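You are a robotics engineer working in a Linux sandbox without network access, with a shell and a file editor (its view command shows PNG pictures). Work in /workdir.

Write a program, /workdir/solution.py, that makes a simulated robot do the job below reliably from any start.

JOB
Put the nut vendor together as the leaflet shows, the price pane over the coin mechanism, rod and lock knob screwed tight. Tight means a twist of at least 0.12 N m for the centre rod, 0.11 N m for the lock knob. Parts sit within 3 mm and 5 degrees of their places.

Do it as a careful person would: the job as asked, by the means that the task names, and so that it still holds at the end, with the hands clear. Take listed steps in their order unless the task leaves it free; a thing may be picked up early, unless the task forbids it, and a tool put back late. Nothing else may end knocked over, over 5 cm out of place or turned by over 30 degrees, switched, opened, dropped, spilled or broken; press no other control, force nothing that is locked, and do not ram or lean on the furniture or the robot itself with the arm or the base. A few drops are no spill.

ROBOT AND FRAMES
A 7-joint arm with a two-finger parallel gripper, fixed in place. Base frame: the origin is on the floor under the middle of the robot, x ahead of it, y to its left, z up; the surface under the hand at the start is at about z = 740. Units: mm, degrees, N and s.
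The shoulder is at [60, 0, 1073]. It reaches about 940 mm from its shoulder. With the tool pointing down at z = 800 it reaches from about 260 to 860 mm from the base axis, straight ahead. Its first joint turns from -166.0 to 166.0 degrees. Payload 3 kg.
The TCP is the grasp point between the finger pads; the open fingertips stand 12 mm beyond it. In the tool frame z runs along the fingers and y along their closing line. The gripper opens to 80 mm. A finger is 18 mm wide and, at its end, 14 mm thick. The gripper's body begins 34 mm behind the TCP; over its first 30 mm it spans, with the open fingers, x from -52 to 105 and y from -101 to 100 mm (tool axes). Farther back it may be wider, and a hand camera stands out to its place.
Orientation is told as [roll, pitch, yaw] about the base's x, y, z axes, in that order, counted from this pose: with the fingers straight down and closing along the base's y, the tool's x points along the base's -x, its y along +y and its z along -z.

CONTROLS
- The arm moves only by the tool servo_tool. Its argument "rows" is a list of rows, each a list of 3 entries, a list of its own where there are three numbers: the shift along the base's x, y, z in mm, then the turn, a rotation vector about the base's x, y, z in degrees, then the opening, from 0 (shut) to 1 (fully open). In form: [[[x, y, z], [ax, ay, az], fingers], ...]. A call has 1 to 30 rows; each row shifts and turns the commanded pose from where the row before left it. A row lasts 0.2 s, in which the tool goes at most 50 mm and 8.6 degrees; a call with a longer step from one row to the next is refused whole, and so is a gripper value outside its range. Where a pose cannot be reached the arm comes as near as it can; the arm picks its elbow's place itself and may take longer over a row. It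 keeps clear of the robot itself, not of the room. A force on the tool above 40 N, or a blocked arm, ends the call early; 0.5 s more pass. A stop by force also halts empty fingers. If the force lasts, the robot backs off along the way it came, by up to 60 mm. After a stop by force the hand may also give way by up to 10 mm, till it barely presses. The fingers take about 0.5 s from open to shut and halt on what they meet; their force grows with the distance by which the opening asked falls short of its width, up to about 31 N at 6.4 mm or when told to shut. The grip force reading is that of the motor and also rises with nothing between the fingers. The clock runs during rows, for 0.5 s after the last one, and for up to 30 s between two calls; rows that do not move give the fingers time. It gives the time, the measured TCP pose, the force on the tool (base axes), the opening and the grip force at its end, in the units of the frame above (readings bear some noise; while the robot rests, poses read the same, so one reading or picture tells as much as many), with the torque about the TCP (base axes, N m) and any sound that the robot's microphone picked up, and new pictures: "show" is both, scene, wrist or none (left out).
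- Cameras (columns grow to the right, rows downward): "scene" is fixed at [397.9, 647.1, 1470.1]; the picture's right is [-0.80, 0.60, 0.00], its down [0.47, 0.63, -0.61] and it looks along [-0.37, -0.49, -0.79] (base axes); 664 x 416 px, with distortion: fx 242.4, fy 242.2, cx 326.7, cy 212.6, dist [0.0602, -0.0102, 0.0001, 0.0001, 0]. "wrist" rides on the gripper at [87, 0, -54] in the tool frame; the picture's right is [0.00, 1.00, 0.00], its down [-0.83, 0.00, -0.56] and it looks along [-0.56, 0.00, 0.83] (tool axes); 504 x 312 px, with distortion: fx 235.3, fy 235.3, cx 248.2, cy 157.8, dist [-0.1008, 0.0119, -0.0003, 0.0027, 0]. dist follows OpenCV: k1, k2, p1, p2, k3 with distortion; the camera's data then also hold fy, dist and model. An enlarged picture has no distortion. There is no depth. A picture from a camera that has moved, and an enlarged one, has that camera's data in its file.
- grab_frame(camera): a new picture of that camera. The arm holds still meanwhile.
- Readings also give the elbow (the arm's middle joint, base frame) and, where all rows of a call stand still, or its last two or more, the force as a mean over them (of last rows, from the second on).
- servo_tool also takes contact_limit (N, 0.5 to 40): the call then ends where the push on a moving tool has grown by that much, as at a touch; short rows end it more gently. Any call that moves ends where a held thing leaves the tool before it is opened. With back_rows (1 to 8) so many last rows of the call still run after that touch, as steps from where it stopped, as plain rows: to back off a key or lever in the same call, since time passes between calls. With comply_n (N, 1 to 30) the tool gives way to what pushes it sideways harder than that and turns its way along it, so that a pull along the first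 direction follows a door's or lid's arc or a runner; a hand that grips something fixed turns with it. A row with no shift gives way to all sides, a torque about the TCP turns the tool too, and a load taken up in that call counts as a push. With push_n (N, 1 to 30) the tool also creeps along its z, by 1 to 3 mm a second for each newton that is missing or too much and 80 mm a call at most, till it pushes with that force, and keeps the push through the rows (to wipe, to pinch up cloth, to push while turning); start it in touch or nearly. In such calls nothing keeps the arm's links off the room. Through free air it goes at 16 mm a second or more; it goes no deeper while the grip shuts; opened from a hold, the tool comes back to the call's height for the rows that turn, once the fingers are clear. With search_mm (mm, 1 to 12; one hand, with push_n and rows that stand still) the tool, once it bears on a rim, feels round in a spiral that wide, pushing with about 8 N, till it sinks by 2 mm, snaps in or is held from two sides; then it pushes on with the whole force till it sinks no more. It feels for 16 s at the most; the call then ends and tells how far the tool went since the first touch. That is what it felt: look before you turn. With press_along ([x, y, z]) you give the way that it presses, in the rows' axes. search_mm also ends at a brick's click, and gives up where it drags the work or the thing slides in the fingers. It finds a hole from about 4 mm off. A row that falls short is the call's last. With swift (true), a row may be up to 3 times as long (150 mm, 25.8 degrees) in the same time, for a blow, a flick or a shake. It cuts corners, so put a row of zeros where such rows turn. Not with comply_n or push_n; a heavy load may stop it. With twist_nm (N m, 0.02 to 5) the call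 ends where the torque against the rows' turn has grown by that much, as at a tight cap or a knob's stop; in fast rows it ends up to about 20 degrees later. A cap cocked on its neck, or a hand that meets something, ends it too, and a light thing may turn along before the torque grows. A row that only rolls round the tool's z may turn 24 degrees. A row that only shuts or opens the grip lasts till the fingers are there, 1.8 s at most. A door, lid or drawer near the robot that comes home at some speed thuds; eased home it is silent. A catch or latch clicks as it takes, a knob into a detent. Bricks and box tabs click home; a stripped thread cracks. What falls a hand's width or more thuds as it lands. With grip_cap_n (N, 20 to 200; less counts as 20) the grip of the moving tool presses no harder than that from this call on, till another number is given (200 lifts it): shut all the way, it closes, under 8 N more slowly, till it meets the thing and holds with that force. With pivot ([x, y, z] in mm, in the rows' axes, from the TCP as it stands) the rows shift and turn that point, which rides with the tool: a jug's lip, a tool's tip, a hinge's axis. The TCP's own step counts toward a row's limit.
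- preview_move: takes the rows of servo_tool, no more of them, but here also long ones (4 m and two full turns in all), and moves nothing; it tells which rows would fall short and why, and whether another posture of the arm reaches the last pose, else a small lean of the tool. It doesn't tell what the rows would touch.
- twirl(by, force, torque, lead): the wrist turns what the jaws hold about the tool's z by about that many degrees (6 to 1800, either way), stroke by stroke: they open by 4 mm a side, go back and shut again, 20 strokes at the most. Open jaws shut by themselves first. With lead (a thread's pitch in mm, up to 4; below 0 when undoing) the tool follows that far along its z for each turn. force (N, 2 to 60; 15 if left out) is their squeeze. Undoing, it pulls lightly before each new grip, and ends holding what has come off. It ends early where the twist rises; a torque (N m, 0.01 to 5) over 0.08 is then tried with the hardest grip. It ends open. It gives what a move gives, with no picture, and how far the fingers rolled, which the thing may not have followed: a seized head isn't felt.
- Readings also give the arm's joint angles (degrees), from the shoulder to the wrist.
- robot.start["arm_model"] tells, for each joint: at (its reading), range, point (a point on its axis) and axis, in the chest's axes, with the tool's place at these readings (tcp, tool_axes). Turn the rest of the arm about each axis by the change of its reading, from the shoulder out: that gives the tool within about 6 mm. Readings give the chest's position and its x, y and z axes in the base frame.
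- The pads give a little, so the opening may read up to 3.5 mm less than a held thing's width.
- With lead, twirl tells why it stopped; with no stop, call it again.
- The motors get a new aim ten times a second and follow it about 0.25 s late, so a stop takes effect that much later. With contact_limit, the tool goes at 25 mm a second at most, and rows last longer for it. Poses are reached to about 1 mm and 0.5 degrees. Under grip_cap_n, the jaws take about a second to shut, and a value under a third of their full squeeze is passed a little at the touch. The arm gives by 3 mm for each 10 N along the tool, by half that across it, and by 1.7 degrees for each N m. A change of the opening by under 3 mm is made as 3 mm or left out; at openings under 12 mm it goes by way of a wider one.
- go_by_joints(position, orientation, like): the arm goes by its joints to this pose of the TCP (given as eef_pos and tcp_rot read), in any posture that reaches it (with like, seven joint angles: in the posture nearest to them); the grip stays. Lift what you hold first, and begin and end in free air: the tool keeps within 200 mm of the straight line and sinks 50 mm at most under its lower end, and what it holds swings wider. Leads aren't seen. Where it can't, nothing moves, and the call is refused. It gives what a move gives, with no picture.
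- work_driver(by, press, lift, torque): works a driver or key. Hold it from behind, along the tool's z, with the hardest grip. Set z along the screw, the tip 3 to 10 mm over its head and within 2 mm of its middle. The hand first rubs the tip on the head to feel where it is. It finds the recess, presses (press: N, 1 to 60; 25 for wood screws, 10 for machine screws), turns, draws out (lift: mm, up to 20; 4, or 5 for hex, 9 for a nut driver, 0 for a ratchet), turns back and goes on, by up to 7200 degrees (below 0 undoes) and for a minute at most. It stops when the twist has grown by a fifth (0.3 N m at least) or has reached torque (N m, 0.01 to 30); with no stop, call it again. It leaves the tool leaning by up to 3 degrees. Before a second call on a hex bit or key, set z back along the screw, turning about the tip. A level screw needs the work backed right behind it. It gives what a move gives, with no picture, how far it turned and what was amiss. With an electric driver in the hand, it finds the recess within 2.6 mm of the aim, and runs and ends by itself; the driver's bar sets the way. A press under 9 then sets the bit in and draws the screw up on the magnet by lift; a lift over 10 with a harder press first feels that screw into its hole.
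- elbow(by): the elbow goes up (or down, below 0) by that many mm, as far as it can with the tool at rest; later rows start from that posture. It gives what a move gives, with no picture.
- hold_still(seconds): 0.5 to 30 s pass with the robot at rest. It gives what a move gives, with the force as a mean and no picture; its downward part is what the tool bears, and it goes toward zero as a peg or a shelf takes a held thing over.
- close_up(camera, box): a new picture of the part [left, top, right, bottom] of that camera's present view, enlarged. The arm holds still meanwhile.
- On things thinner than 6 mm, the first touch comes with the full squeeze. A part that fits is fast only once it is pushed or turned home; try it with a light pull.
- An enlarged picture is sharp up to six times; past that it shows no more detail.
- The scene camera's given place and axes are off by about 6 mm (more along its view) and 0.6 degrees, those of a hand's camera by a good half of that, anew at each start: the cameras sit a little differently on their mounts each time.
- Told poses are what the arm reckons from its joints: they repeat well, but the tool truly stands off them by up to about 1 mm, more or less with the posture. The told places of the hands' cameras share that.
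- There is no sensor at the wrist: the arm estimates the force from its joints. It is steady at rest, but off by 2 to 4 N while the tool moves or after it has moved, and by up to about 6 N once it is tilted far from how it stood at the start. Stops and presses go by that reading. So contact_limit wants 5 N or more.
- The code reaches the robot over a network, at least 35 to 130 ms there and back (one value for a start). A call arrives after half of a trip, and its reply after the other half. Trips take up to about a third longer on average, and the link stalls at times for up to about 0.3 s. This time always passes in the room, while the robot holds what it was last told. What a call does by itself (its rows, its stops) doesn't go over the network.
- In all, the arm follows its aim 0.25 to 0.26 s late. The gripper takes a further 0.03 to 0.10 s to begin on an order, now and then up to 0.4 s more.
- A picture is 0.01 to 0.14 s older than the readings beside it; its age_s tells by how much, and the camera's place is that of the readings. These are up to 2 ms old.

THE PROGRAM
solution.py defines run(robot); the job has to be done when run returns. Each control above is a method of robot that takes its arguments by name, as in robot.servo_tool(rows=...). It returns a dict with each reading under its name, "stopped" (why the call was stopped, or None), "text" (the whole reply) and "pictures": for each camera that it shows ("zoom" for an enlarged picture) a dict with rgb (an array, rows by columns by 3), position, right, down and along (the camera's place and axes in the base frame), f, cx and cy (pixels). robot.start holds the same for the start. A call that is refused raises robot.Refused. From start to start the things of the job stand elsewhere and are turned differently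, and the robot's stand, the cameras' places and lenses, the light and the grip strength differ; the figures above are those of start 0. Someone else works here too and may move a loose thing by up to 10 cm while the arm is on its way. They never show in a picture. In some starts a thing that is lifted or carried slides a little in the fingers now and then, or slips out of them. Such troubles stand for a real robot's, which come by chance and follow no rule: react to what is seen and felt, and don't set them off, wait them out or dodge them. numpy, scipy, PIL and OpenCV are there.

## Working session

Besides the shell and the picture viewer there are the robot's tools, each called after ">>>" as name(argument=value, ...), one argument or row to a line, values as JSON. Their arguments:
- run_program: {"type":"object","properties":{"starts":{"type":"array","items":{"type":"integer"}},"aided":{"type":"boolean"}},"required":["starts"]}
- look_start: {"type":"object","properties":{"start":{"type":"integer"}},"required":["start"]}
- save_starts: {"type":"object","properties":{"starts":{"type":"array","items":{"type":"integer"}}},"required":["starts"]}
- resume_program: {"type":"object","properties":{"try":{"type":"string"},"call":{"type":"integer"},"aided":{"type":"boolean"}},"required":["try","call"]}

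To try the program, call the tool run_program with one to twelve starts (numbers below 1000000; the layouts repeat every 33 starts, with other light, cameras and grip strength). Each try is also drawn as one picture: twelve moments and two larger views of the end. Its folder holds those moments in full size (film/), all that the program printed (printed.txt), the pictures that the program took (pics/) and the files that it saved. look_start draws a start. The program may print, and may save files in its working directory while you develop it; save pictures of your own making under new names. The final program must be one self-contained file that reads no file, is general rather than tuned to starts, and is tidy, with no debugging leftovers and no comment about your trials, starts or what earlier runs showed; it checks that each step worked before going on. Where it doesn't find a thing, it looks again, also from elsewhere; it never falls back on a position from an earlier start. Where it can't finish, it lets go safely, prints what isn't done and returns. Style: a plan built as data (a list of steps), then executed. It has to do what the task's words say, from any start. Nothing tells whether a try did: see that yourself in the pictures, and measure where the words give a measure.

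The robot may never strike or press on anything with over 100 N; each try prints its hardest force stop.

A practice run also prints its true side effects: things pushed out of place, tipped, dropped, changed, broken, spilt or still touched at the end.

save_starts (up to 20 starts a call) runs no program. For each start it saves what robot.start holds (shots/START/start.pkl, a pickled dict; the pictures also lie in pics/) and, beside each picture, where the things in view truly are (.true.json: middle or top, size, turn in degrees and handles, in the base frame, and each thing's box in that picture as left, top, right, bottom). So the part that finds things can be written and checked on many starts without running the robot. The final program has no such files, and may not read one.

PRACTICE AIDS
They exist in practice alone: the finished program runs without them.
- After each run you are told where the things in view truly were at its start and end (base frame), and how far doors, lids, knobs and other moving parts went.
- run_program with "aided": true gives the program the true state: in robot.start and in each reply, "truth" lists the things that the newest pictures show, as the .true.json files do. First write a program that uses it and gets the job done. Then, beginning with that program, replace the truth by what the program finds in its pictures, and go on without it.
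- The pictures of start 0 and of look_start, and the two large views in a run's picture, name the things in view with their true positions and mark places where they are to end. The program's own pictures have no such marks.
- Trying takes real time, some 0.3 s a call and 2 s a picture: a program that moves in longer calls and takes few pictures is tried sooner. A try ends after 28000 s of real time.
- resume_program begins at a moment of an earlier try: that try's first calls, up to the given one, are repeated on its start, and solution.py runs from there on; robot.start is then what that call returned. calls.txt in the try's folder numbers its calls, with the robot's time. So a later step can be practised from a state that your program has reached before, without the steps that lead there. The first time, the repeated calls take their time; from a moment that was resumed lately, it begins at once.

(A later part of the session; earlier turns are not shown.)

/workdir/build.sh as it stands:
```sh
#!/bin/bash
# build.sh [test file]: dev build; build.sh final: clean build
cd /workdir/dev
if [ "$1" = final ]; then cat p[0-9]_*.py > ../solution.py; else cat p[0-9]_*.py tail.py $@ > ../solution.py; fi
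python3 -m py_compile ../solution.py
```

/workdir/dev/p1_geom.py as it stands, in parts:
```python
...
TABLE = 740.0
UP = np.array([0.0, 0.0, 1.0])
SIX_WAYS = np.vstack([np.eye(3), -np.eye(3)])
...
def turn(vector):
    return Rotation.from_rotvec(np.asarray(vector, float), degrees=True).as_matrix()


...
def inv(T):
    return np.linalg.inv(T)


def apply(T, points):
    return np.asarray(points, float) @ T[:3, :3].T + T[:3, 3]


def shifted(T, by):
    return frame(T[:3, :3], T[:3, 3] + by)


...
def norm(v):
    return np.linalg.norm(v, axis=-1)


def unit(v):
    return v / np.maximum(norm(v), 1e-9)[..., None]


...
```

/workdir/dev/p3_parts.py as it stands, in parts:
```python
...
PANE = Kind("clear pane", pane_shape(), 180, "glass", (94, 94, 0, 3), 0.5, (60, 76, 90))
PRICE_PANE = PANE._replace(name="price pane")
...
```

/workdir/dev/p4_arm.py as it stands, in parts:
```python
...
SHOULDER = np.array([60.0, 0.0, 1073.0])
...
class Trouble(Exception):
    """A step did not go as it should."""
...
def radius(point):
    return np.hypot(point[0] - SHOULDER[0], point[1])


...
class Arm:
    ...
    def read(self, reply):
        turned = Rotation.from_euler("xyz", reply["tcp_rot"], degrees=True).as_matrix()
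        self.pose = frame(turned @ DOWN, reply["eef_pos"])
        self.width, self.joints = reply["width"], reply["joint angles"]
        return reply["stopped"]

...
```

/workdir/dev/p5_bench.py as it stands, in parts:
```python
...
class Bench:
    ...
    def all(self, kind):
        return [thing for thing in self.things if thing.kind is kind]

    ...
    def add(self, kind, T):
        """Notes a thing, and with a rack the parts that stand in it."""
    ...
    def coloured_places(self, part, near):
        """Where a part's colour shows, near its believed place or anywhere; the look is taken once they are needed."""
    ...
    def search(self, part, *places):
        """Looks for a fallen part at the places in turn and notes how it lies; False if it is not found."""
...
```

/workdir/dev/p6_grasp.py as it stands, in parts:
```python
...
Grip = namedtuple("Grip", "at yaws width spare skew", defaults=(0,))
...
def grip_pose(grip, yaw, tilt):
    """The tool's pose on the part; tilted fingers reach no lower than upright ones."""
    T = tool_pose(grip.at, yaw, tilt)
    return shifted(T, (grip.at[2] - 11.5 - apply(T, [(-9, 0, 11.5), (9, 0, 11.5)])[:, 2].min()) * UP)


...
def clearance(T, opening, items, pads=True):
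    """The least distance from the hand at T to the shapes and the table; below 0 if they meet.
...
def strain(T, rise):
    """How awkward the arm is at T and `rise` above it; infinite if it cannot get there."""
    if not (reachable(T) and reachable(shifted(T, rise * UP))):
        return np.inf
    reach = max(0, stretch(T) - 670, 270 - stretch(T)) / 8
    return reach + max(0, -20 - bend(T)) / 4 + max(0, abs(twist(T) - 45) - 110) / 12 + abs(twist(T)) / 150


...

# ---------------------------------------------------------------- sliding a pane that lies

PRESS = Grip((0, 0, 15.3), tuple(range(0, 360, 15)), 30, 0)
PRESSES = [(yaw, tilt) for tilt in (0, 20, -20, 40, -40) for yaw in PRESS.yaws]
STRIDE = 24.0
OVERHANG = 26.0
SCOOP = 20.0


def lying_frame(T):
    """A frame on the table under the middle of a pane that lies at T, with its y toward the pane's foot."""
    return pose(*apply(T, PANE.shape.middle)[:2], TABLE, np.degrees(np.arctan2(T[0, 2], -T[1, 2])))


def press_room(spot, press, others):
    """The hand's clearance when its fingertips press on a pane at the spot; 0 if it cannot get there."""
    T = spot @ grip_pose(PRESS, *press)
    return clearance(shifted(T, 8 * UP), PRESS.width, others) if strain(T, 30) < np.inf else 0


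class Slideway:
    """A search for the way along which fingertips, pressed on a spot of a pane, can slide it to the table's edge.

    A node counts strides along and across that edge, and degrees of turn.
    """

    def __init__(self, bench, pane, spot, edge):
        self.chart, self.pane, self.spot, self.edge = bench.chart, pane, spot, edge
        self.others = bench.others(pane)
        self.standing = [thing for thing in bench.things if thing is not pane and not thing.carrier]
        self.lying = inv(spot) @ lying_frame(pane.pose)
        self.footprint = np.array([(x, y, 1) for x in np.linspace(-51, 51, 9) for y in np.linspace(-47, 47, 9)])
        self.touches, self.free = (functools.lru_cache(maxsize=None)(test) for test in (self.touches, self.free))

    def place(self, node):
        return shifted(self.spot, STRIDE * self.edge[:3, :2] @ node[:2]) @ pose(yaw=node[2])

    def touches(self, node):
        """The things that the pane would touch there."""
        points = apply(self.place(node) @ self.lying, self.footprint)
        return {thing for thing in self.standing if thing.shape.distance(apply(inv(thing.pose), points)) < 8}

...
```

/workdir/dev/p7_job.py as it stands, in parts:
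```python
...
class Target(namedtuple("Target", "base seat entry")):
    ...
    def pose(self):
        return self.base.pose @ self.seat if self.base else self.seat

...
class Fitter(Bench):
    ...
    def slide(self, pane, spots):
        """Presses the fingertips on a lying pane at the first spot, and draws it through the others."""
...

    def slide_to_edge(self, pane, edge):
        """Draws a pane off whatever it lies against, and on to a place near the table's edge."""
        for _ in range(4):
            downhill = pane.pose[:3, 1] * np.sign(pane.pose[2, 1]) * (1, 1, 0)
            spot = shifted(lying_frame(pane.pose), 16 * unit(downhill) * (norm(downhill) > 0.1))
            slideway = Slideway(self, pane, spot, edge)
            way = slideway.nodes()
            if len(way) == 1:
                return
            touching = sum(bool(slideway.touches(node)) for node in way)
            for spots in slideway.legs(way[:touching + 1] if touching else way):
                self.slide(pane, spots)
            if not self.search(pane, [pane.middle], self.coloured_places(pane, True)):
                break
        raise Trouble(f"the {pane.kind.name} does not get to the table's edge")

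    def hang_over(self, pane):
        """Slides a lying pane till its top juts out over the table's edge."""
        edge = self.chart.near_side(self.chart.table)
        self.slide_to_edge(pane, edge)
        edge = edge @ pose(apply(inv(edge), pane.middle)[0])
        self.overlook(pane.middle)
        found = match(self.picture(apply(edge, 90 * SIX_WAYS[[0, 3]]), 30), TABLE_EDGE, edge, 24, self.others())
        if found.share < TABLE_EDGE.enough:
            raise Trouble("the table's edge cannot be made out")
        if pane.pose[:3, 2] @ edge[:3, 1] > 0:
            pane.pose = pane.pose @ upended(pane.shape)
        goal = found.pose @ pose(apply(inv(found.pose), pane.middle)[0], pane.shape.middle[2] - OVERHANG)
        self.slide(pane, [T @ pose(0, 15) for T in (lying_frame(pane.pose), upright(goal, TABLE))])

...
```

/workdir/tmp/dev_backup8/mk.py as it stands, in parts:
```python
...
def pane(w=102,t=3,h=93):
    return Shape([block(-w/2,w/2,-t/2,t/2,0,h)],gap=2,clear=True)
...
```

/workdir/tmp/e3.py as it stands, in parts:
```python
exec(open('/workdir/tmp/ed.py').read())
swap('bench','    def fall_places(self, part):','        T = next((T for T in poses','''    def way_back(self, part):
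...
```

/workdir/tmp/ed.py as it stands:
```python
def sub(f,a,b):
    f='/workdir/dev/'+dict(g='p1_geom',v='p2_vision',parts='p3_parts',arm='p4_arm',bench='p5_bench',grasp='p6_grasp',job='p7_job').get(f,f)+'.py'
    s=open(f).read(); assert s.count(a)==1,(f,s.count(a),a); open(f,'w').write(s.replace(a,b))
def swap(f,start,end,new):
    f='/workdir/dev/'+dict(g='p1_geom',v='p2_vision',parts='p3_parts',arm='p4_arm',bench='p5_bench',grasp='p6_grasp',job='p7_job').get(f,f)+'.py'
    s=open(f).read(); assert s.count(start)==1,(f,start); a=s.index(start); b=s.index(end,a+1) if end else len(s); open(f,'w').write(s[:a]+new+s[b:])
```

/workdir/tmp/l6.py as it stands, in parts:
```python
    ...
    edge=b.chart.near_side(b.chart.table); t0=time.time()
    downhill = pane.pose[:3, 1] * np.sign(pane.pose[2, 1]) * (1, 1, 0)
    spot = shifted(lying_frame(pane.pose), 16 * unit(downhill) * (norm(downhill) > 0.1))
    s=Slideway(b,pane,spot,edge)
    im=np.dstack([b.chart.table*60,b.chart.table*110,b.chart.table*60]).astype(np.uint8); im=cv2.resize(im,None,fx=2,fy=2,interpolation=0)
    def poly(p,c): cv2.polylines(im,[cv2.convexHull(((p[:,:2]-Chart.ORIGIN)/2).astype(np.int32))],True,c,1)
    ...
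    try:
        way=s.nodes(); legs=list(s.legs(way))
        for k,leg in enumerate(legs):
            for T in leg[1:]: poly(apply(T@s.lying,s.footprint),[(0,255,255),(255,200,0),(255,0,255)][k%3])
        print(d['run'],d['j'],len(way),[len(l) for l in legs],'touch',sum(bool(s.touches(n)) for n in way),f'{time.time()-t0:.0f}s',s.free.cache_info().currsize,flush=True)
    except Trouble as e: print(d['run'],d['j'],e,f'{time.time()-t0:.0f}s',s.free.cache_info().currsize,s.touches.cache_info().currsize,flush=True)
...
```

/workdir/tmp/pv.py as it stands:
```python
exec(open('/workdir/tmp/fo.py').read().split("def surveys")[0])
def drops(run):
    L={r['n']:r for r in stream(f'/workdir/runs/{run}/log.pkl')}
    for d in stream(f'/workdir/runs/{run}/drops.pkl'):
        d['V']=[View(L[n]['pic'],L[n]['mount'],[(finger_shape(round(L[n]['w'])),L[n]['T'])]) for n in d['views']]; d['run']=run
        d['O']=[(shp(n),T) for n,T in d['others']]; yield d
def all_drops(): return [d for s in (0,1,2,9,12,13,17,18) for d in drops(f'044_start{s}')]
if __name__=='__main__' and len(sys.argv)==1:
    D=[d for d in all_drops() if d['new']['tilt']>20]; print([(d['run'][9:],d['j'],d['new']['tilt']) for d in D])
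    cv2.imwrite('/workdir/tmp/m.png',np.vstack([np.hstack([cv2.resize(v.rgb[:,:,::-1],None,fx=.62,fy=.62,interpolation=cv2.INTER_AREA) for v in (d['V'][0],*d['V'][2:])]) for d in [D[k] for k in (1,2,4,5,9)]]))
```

View /workdir/tmp/m.png

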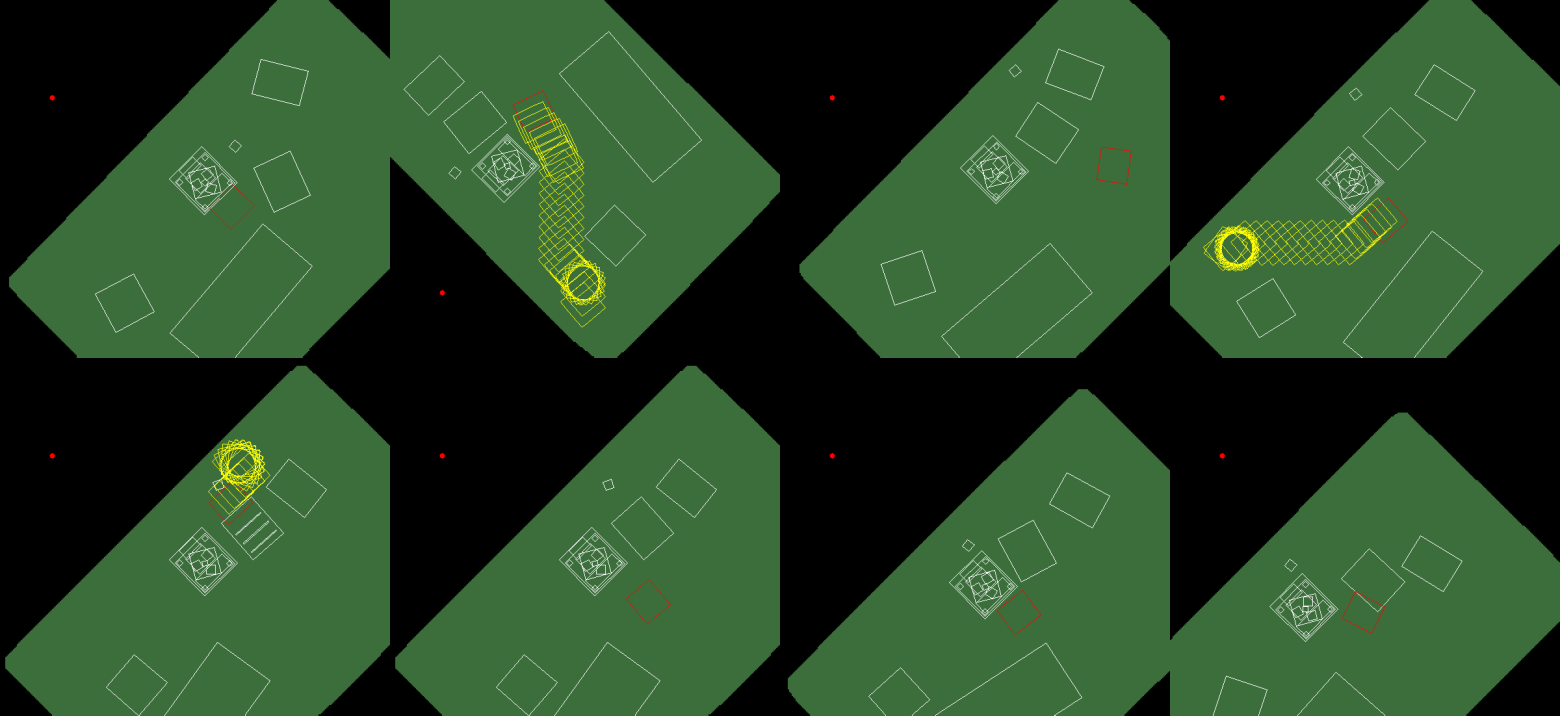

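```bash
cd /workdir && cat > tmp/e4.py <<'E'
exec(open('/workdir/tmp/ed.py').read())
swap('grasp','# ---------------------------------------------------------------- sliding a pane',None,'''# ---------------------------------------------------------------- sliding a pane that lies

PRESS = Grip((0, 0, 15.3), tuple(range(0, 360, 15)), 24, 0)
PRESSES = [(yaw, tilt) for tilt in (0, 12, -12, 25, -25, 40, -40, 55, -55) for yaw in PRESS.yaws]
STRIDE = 24.0
OVERHANG = 26.0
SCOOP = 20.0


def lying_frame(T):
    """A frame on the table under the middle of a pane that lies at T, with its y toward the pane's foot."""
    return pose(*apply(T, PANE.shape.middle)[:2], TABLE, np.degrees(np.arctan2(T[0, 2], -T[1, 2])))


def press_spots(T):
    """Where to press on a pane that lies at T: on its middle or, if it slopes, below that; else to one side."""
    downhill = T[:3, 1] * np.sign(T[2, 1]) * (1, 1, 0)
    best = 16 * unit(downhill) * (norm(downhill) > 0.1)
    others = [lying_frame(T)[:3, :2] @ (x, y) for x in (-32, 0, 32) for y in (-28, 0, 28) if x or y]
    return [shifted(lying_frame(T), aside) for aside in (best, *sorted(others, key=lambda aside: norm(aside - best)))]


def press_room(spot, press, others):
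    """The hand's clearance when its fingertips press on a pane at the spot; 0 if it cannot get there."""
    T = spot @ grip_pose(PRESS, *press)
    return clearance(shifted(T, 5 * UP), PRESS.width, others) if strain(T, 30) < np.inf else 0


class Slideway:
    """A search for the way along which fingertips, pressed on a spot of a pane, can slide it to the table's edge.

    A node counts strides along and across that edge, and degrees of turn.
    """

    def __init__(self, bench, pane, spot, edge):
        self.chart, self.pane, self.spot, self.edge = bench.chart, pane, spot, edge
        self.others = bench.others(pane)
        self.standing = [thing for thing in bench.things if thing is not pane and not thing.carrier]
        self.lying = inv(spot) @ lying_frame(pane.pose)
        self.footprint = np.array([(x, y, 0) for x in np.linspace(-51, 51, 15) for y in np.linspace(-47, 47, 15)])
        self.overlaps, self.room = (functools.lru_cache(maxsize=None)(test) for test in (self.overlaps, self.room))

    def place(self, node):
        return shifted(self.spot, STRIDE * self.edge[:3, :2] @ node[:2]) @ pose(yaw=node[2])

    def overlaps(self, node):
        """For each thing on the table, how much of the pane would be on it or next to it."""
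        points = apply(self.place(node) @ self.lying, self.footprint)
        local = [(apply(inv(thing.pose), points)[:, :2], thing.shape) for thing in self.standing]
        return np.array([((q > shape.low[:2] - 6) & (q < shape.high[:2] + 6)).all(1).sum() for q, shape in local])

    def on_table(self, node, margin=50):
        return all(map(self.chart.on_table, apply(self.place(node) @ self.lying, margin * SIX_WAYS)))

    def room(self, node, tilt):
        return press_room(self.place(node), (0, tilt), self.others)

    def serves(self, press, gap, node):
        return self.room((*node[:2], (node[2] + press[0]) % 360), press[1]) > gap

    def passable(self, nodes, gap):
        return any(all(self.serves(press, gap, node) for node in nodes) for press in PRESSES)

    def at_edge(self, node):
        """Whether the pane's top faces the edge there, with room for the arm beside the robot."""
        T = inv(self.edge) @ self.place(node) @ self.lying
        aside = abs(T[0, 3] - apply(inv(self.edge), SHOULDER)[0])
        facing = T[1, 1] if self.pane.kind is PRICE_PANE else abs(T[1, 1])
        return (facing > 0.99 and T[1, 3] < 100 and 320 < aside < 500
                and not any(self.overlaps((node[0], node[1] - strides, node[2])).any() for strides in (0, 3))
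                and self.on_table((node[0], node[1] + 4, node[2]), 130))

    def nodes(self):
        """The cheapest way that never moves farther onto anything and soon leaves tight places; None if there is none."""
        moves = [(i, j, 0) for i in (-1, 0, 1) for j in (-1, 0, 1) if i or j] + [(0, 0, -15), (0, 0, 15)]
        queue, reached = [(0.0, [(0, 0, 0)])], set()
        while queue:
            cost, way = heapq.heappop(queue)
            node = way[-1]
            if node in reached or not self.passable(way[-2:], 1):
                continue
            reached.add(node)
            if self.at_edge(node):
                return way
            toll = 1 + 12 * self.overlaps(node).any() + 5 * (not self.passable([node], 6))
            for i, j, turned in moves:
                after = (node[0] + i, node[1] + j, (node[2] + turned) % 360)
                if after not in reached and (self.overlaps(after) <= self.overlaps(node)).all():
                    if self.on_table(after) or (j > 0 and not self.on_table(node)):
                        heapq.heappush(queue, (cost + toll * (np.hypot(i, j) or 1), [*way, after]))
        return None

    def legs(self, way):
        """The way cut into lists of places, each as long as one roomy hold of the hand allows, else one stride."""
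        while len(way) > 1:
            count = next(count for count in range(2, len(way) + 1)
                         if count == len(way) or not self.passable(way[:count + 1], 6))
            yield [self.place(node) for node in way[:count]]
            way = way[count - 1:]
''')
swap('job','    def slide_to_edge(self, pane, edge):','    def hang_over','''    def slide_to_edge(self, pane, edge):
        """Draws a pane off whatever it lies against, and on to a place near the table's edge."""
        for _ in range(4):
            slideways = (Slideway(self, pane, spot, edge) for spot in press_spots(pane.pose))
            slideway, way = next(((each, way) for each in slideways if (way := each.nodes())), (None, []))
            if len(way) == 1:
                return
            if not way:
                break
            lying_on = sum(slideway.overlaps(node).any() for node in way)
            for spots in slideway.legs(way[:lying_on + 1] if lying_on else way):
                self.slide(pane, spots)
            if not self.search(pane, [pane.middle], self.coloured_places(pane, True)):
                break
        raise Trouble(f"the {pane.kind.name} does not get to the table's edge")

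''')
E
python3 tmp/e4.py && ./build.sh final && python3 - <<'E'
s=open('/workdir/tmp/l6.py').read()
a=s.index('    downhill'); b=s.index('    im=np.dstack')
s=s[:a]+'''    for k,spot in enumerate(press_spots(pane.pose)):
        s=Slideway(b,pane,spot,edge); way=s.nodes()
        if way: break
'''+s[b:]
s=s.replace("way=s.nodes(); legs","\n        if not way: raise Trouble('none')\n        print('spot',k,'r',round(radius(pane.middle)),[ (p:=max(PRESSES,key=lambda w:min(press_room(x,w,s.others) for x in l)-abs(w[1])/20),round(min(press_room(x,p,s.others) for x in l),1)) for l in s.legs(way)])\n        legs").replace("bool(s.touches(n))","s.overlaps(n).any()").replace("s.free","s.room").replace("s.touches","s.overlaps")
open('/workdir/tmp/l6.py','w').write(s)
E
export OMP_NUM_THREADS=1; rm -f tmp/w_*.png; (timeout 560 python3 tmp/l6.py 0 > tmp/a.txt 2>&1 & timeout 560 python3 tmp/l6.py 1 > tmp/b.txt 2>&1; wait); cat tmp/a.txt tmp/b.txt
cat > tmp/l7.py <<'E'
import cv2,numpy as np,glob
I=[cv2.resize(cv2.imread(f),None,fx=.65,fy=.65,interpolation=cv2.INTER_AREA) for f in sorted(glob.glob('/workdir/tmp/w_*.png'))]; I+=[0*I[0]]*(8-len(I))
cv2.imwrite('/workdir/tmp/m.png',np.vstack([np.hstack(I[:4]),np.hstack(I[4:8])]))
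E
python3 tmp/l7.py
```

```text
044_start0 3 none 4s 216 0
spot 1 r 651 [((0, -25), np.float64(6.6)), ((0, -25), np.float64(3.2)), ((345, -25), np.float64(3.2)), ((330, -25), np.float64(3.2)), ((315, -25), np.float64(3.2)), ((300, -25), np.float64(3.2)), ((285, -25), np.float64(3.2)), ((270, -25), np.float64(2.7)), ((270, -25), np.float64(2.7)), ((255, -25), np.float64(1.8)), ((75, 25), np.float64(1.8)), ((195, 40), np.float64(8.4))]
044_start9 3 29 [6, 2, 2, 2, 2, 2, 2, 2, 2, 2, 2, 14] touch 2 39s 22498
044_start13 3 none 0s 216 0
044_start18 0 none 1s 216 0
044_start1 3 none 2s 216 0
spot 0 r 625 [((30, 40), np.float64(8.6))]
044_start12 3 30 [30] touch 0 33s 30775
spot 0 r 630 [((300, 40), np.float64(8.8)), ((45, 0), np.float64(8.8))]
044_start17 3 30 [29, 2] touch 0 36s 30295
spot 0 r 778 [((240, 12), np.float64(2.6)), ((240, 12), np.float64(2.6)), ((255, 25), np.float64(1.3)), ((240, 25), np.float64(2.5)), ((225, 25), np.float64(2.4)), ((240, 12), np.float64(1.7)), ((240, 12), np.float64(2.8)), ((195, 12), np.float64(7.5))]
044_start18 3 26 [2, 2, 2, 2, 2, 2, 2, 19] touch 0 21s 9351
```

View /workdir/tmp/m.png

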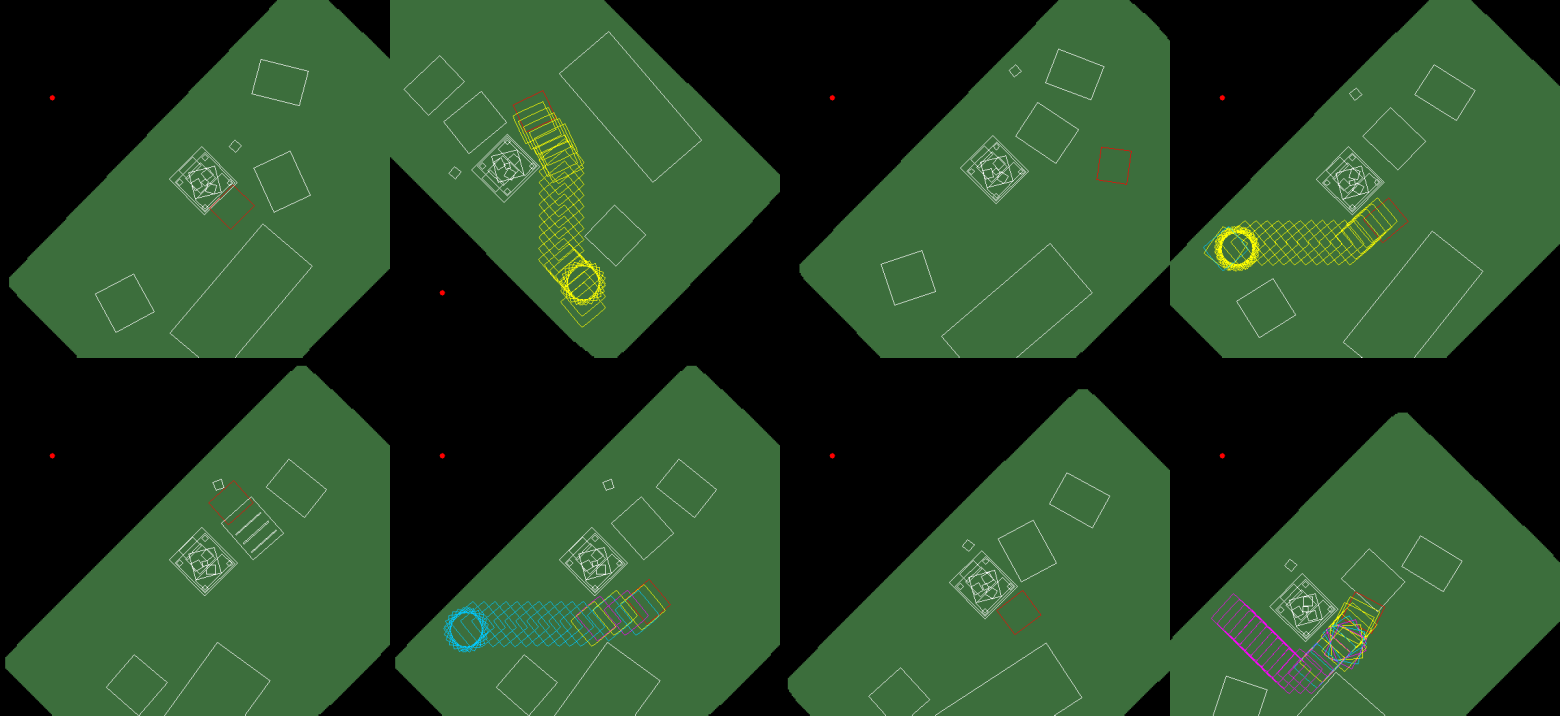

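```bash
cd /workdir && ls && wc -l dev/p*.py
```

```text
__pycache__
build.sh
dev
last.txt
pics
resume.txt
runs
sheet.sh
shots
solution.py
start0
tmp
tools_mont.py
   227 dev/p1_geom.py
   244 dev/p2_vision.py
   133 dev/p3_parts.py
   225 dev/p4_arm.py
   537 dev/p5_bench.py
   297 dev/p6_grasp.py
   678 dev/p7_job.py
  2341 total
```

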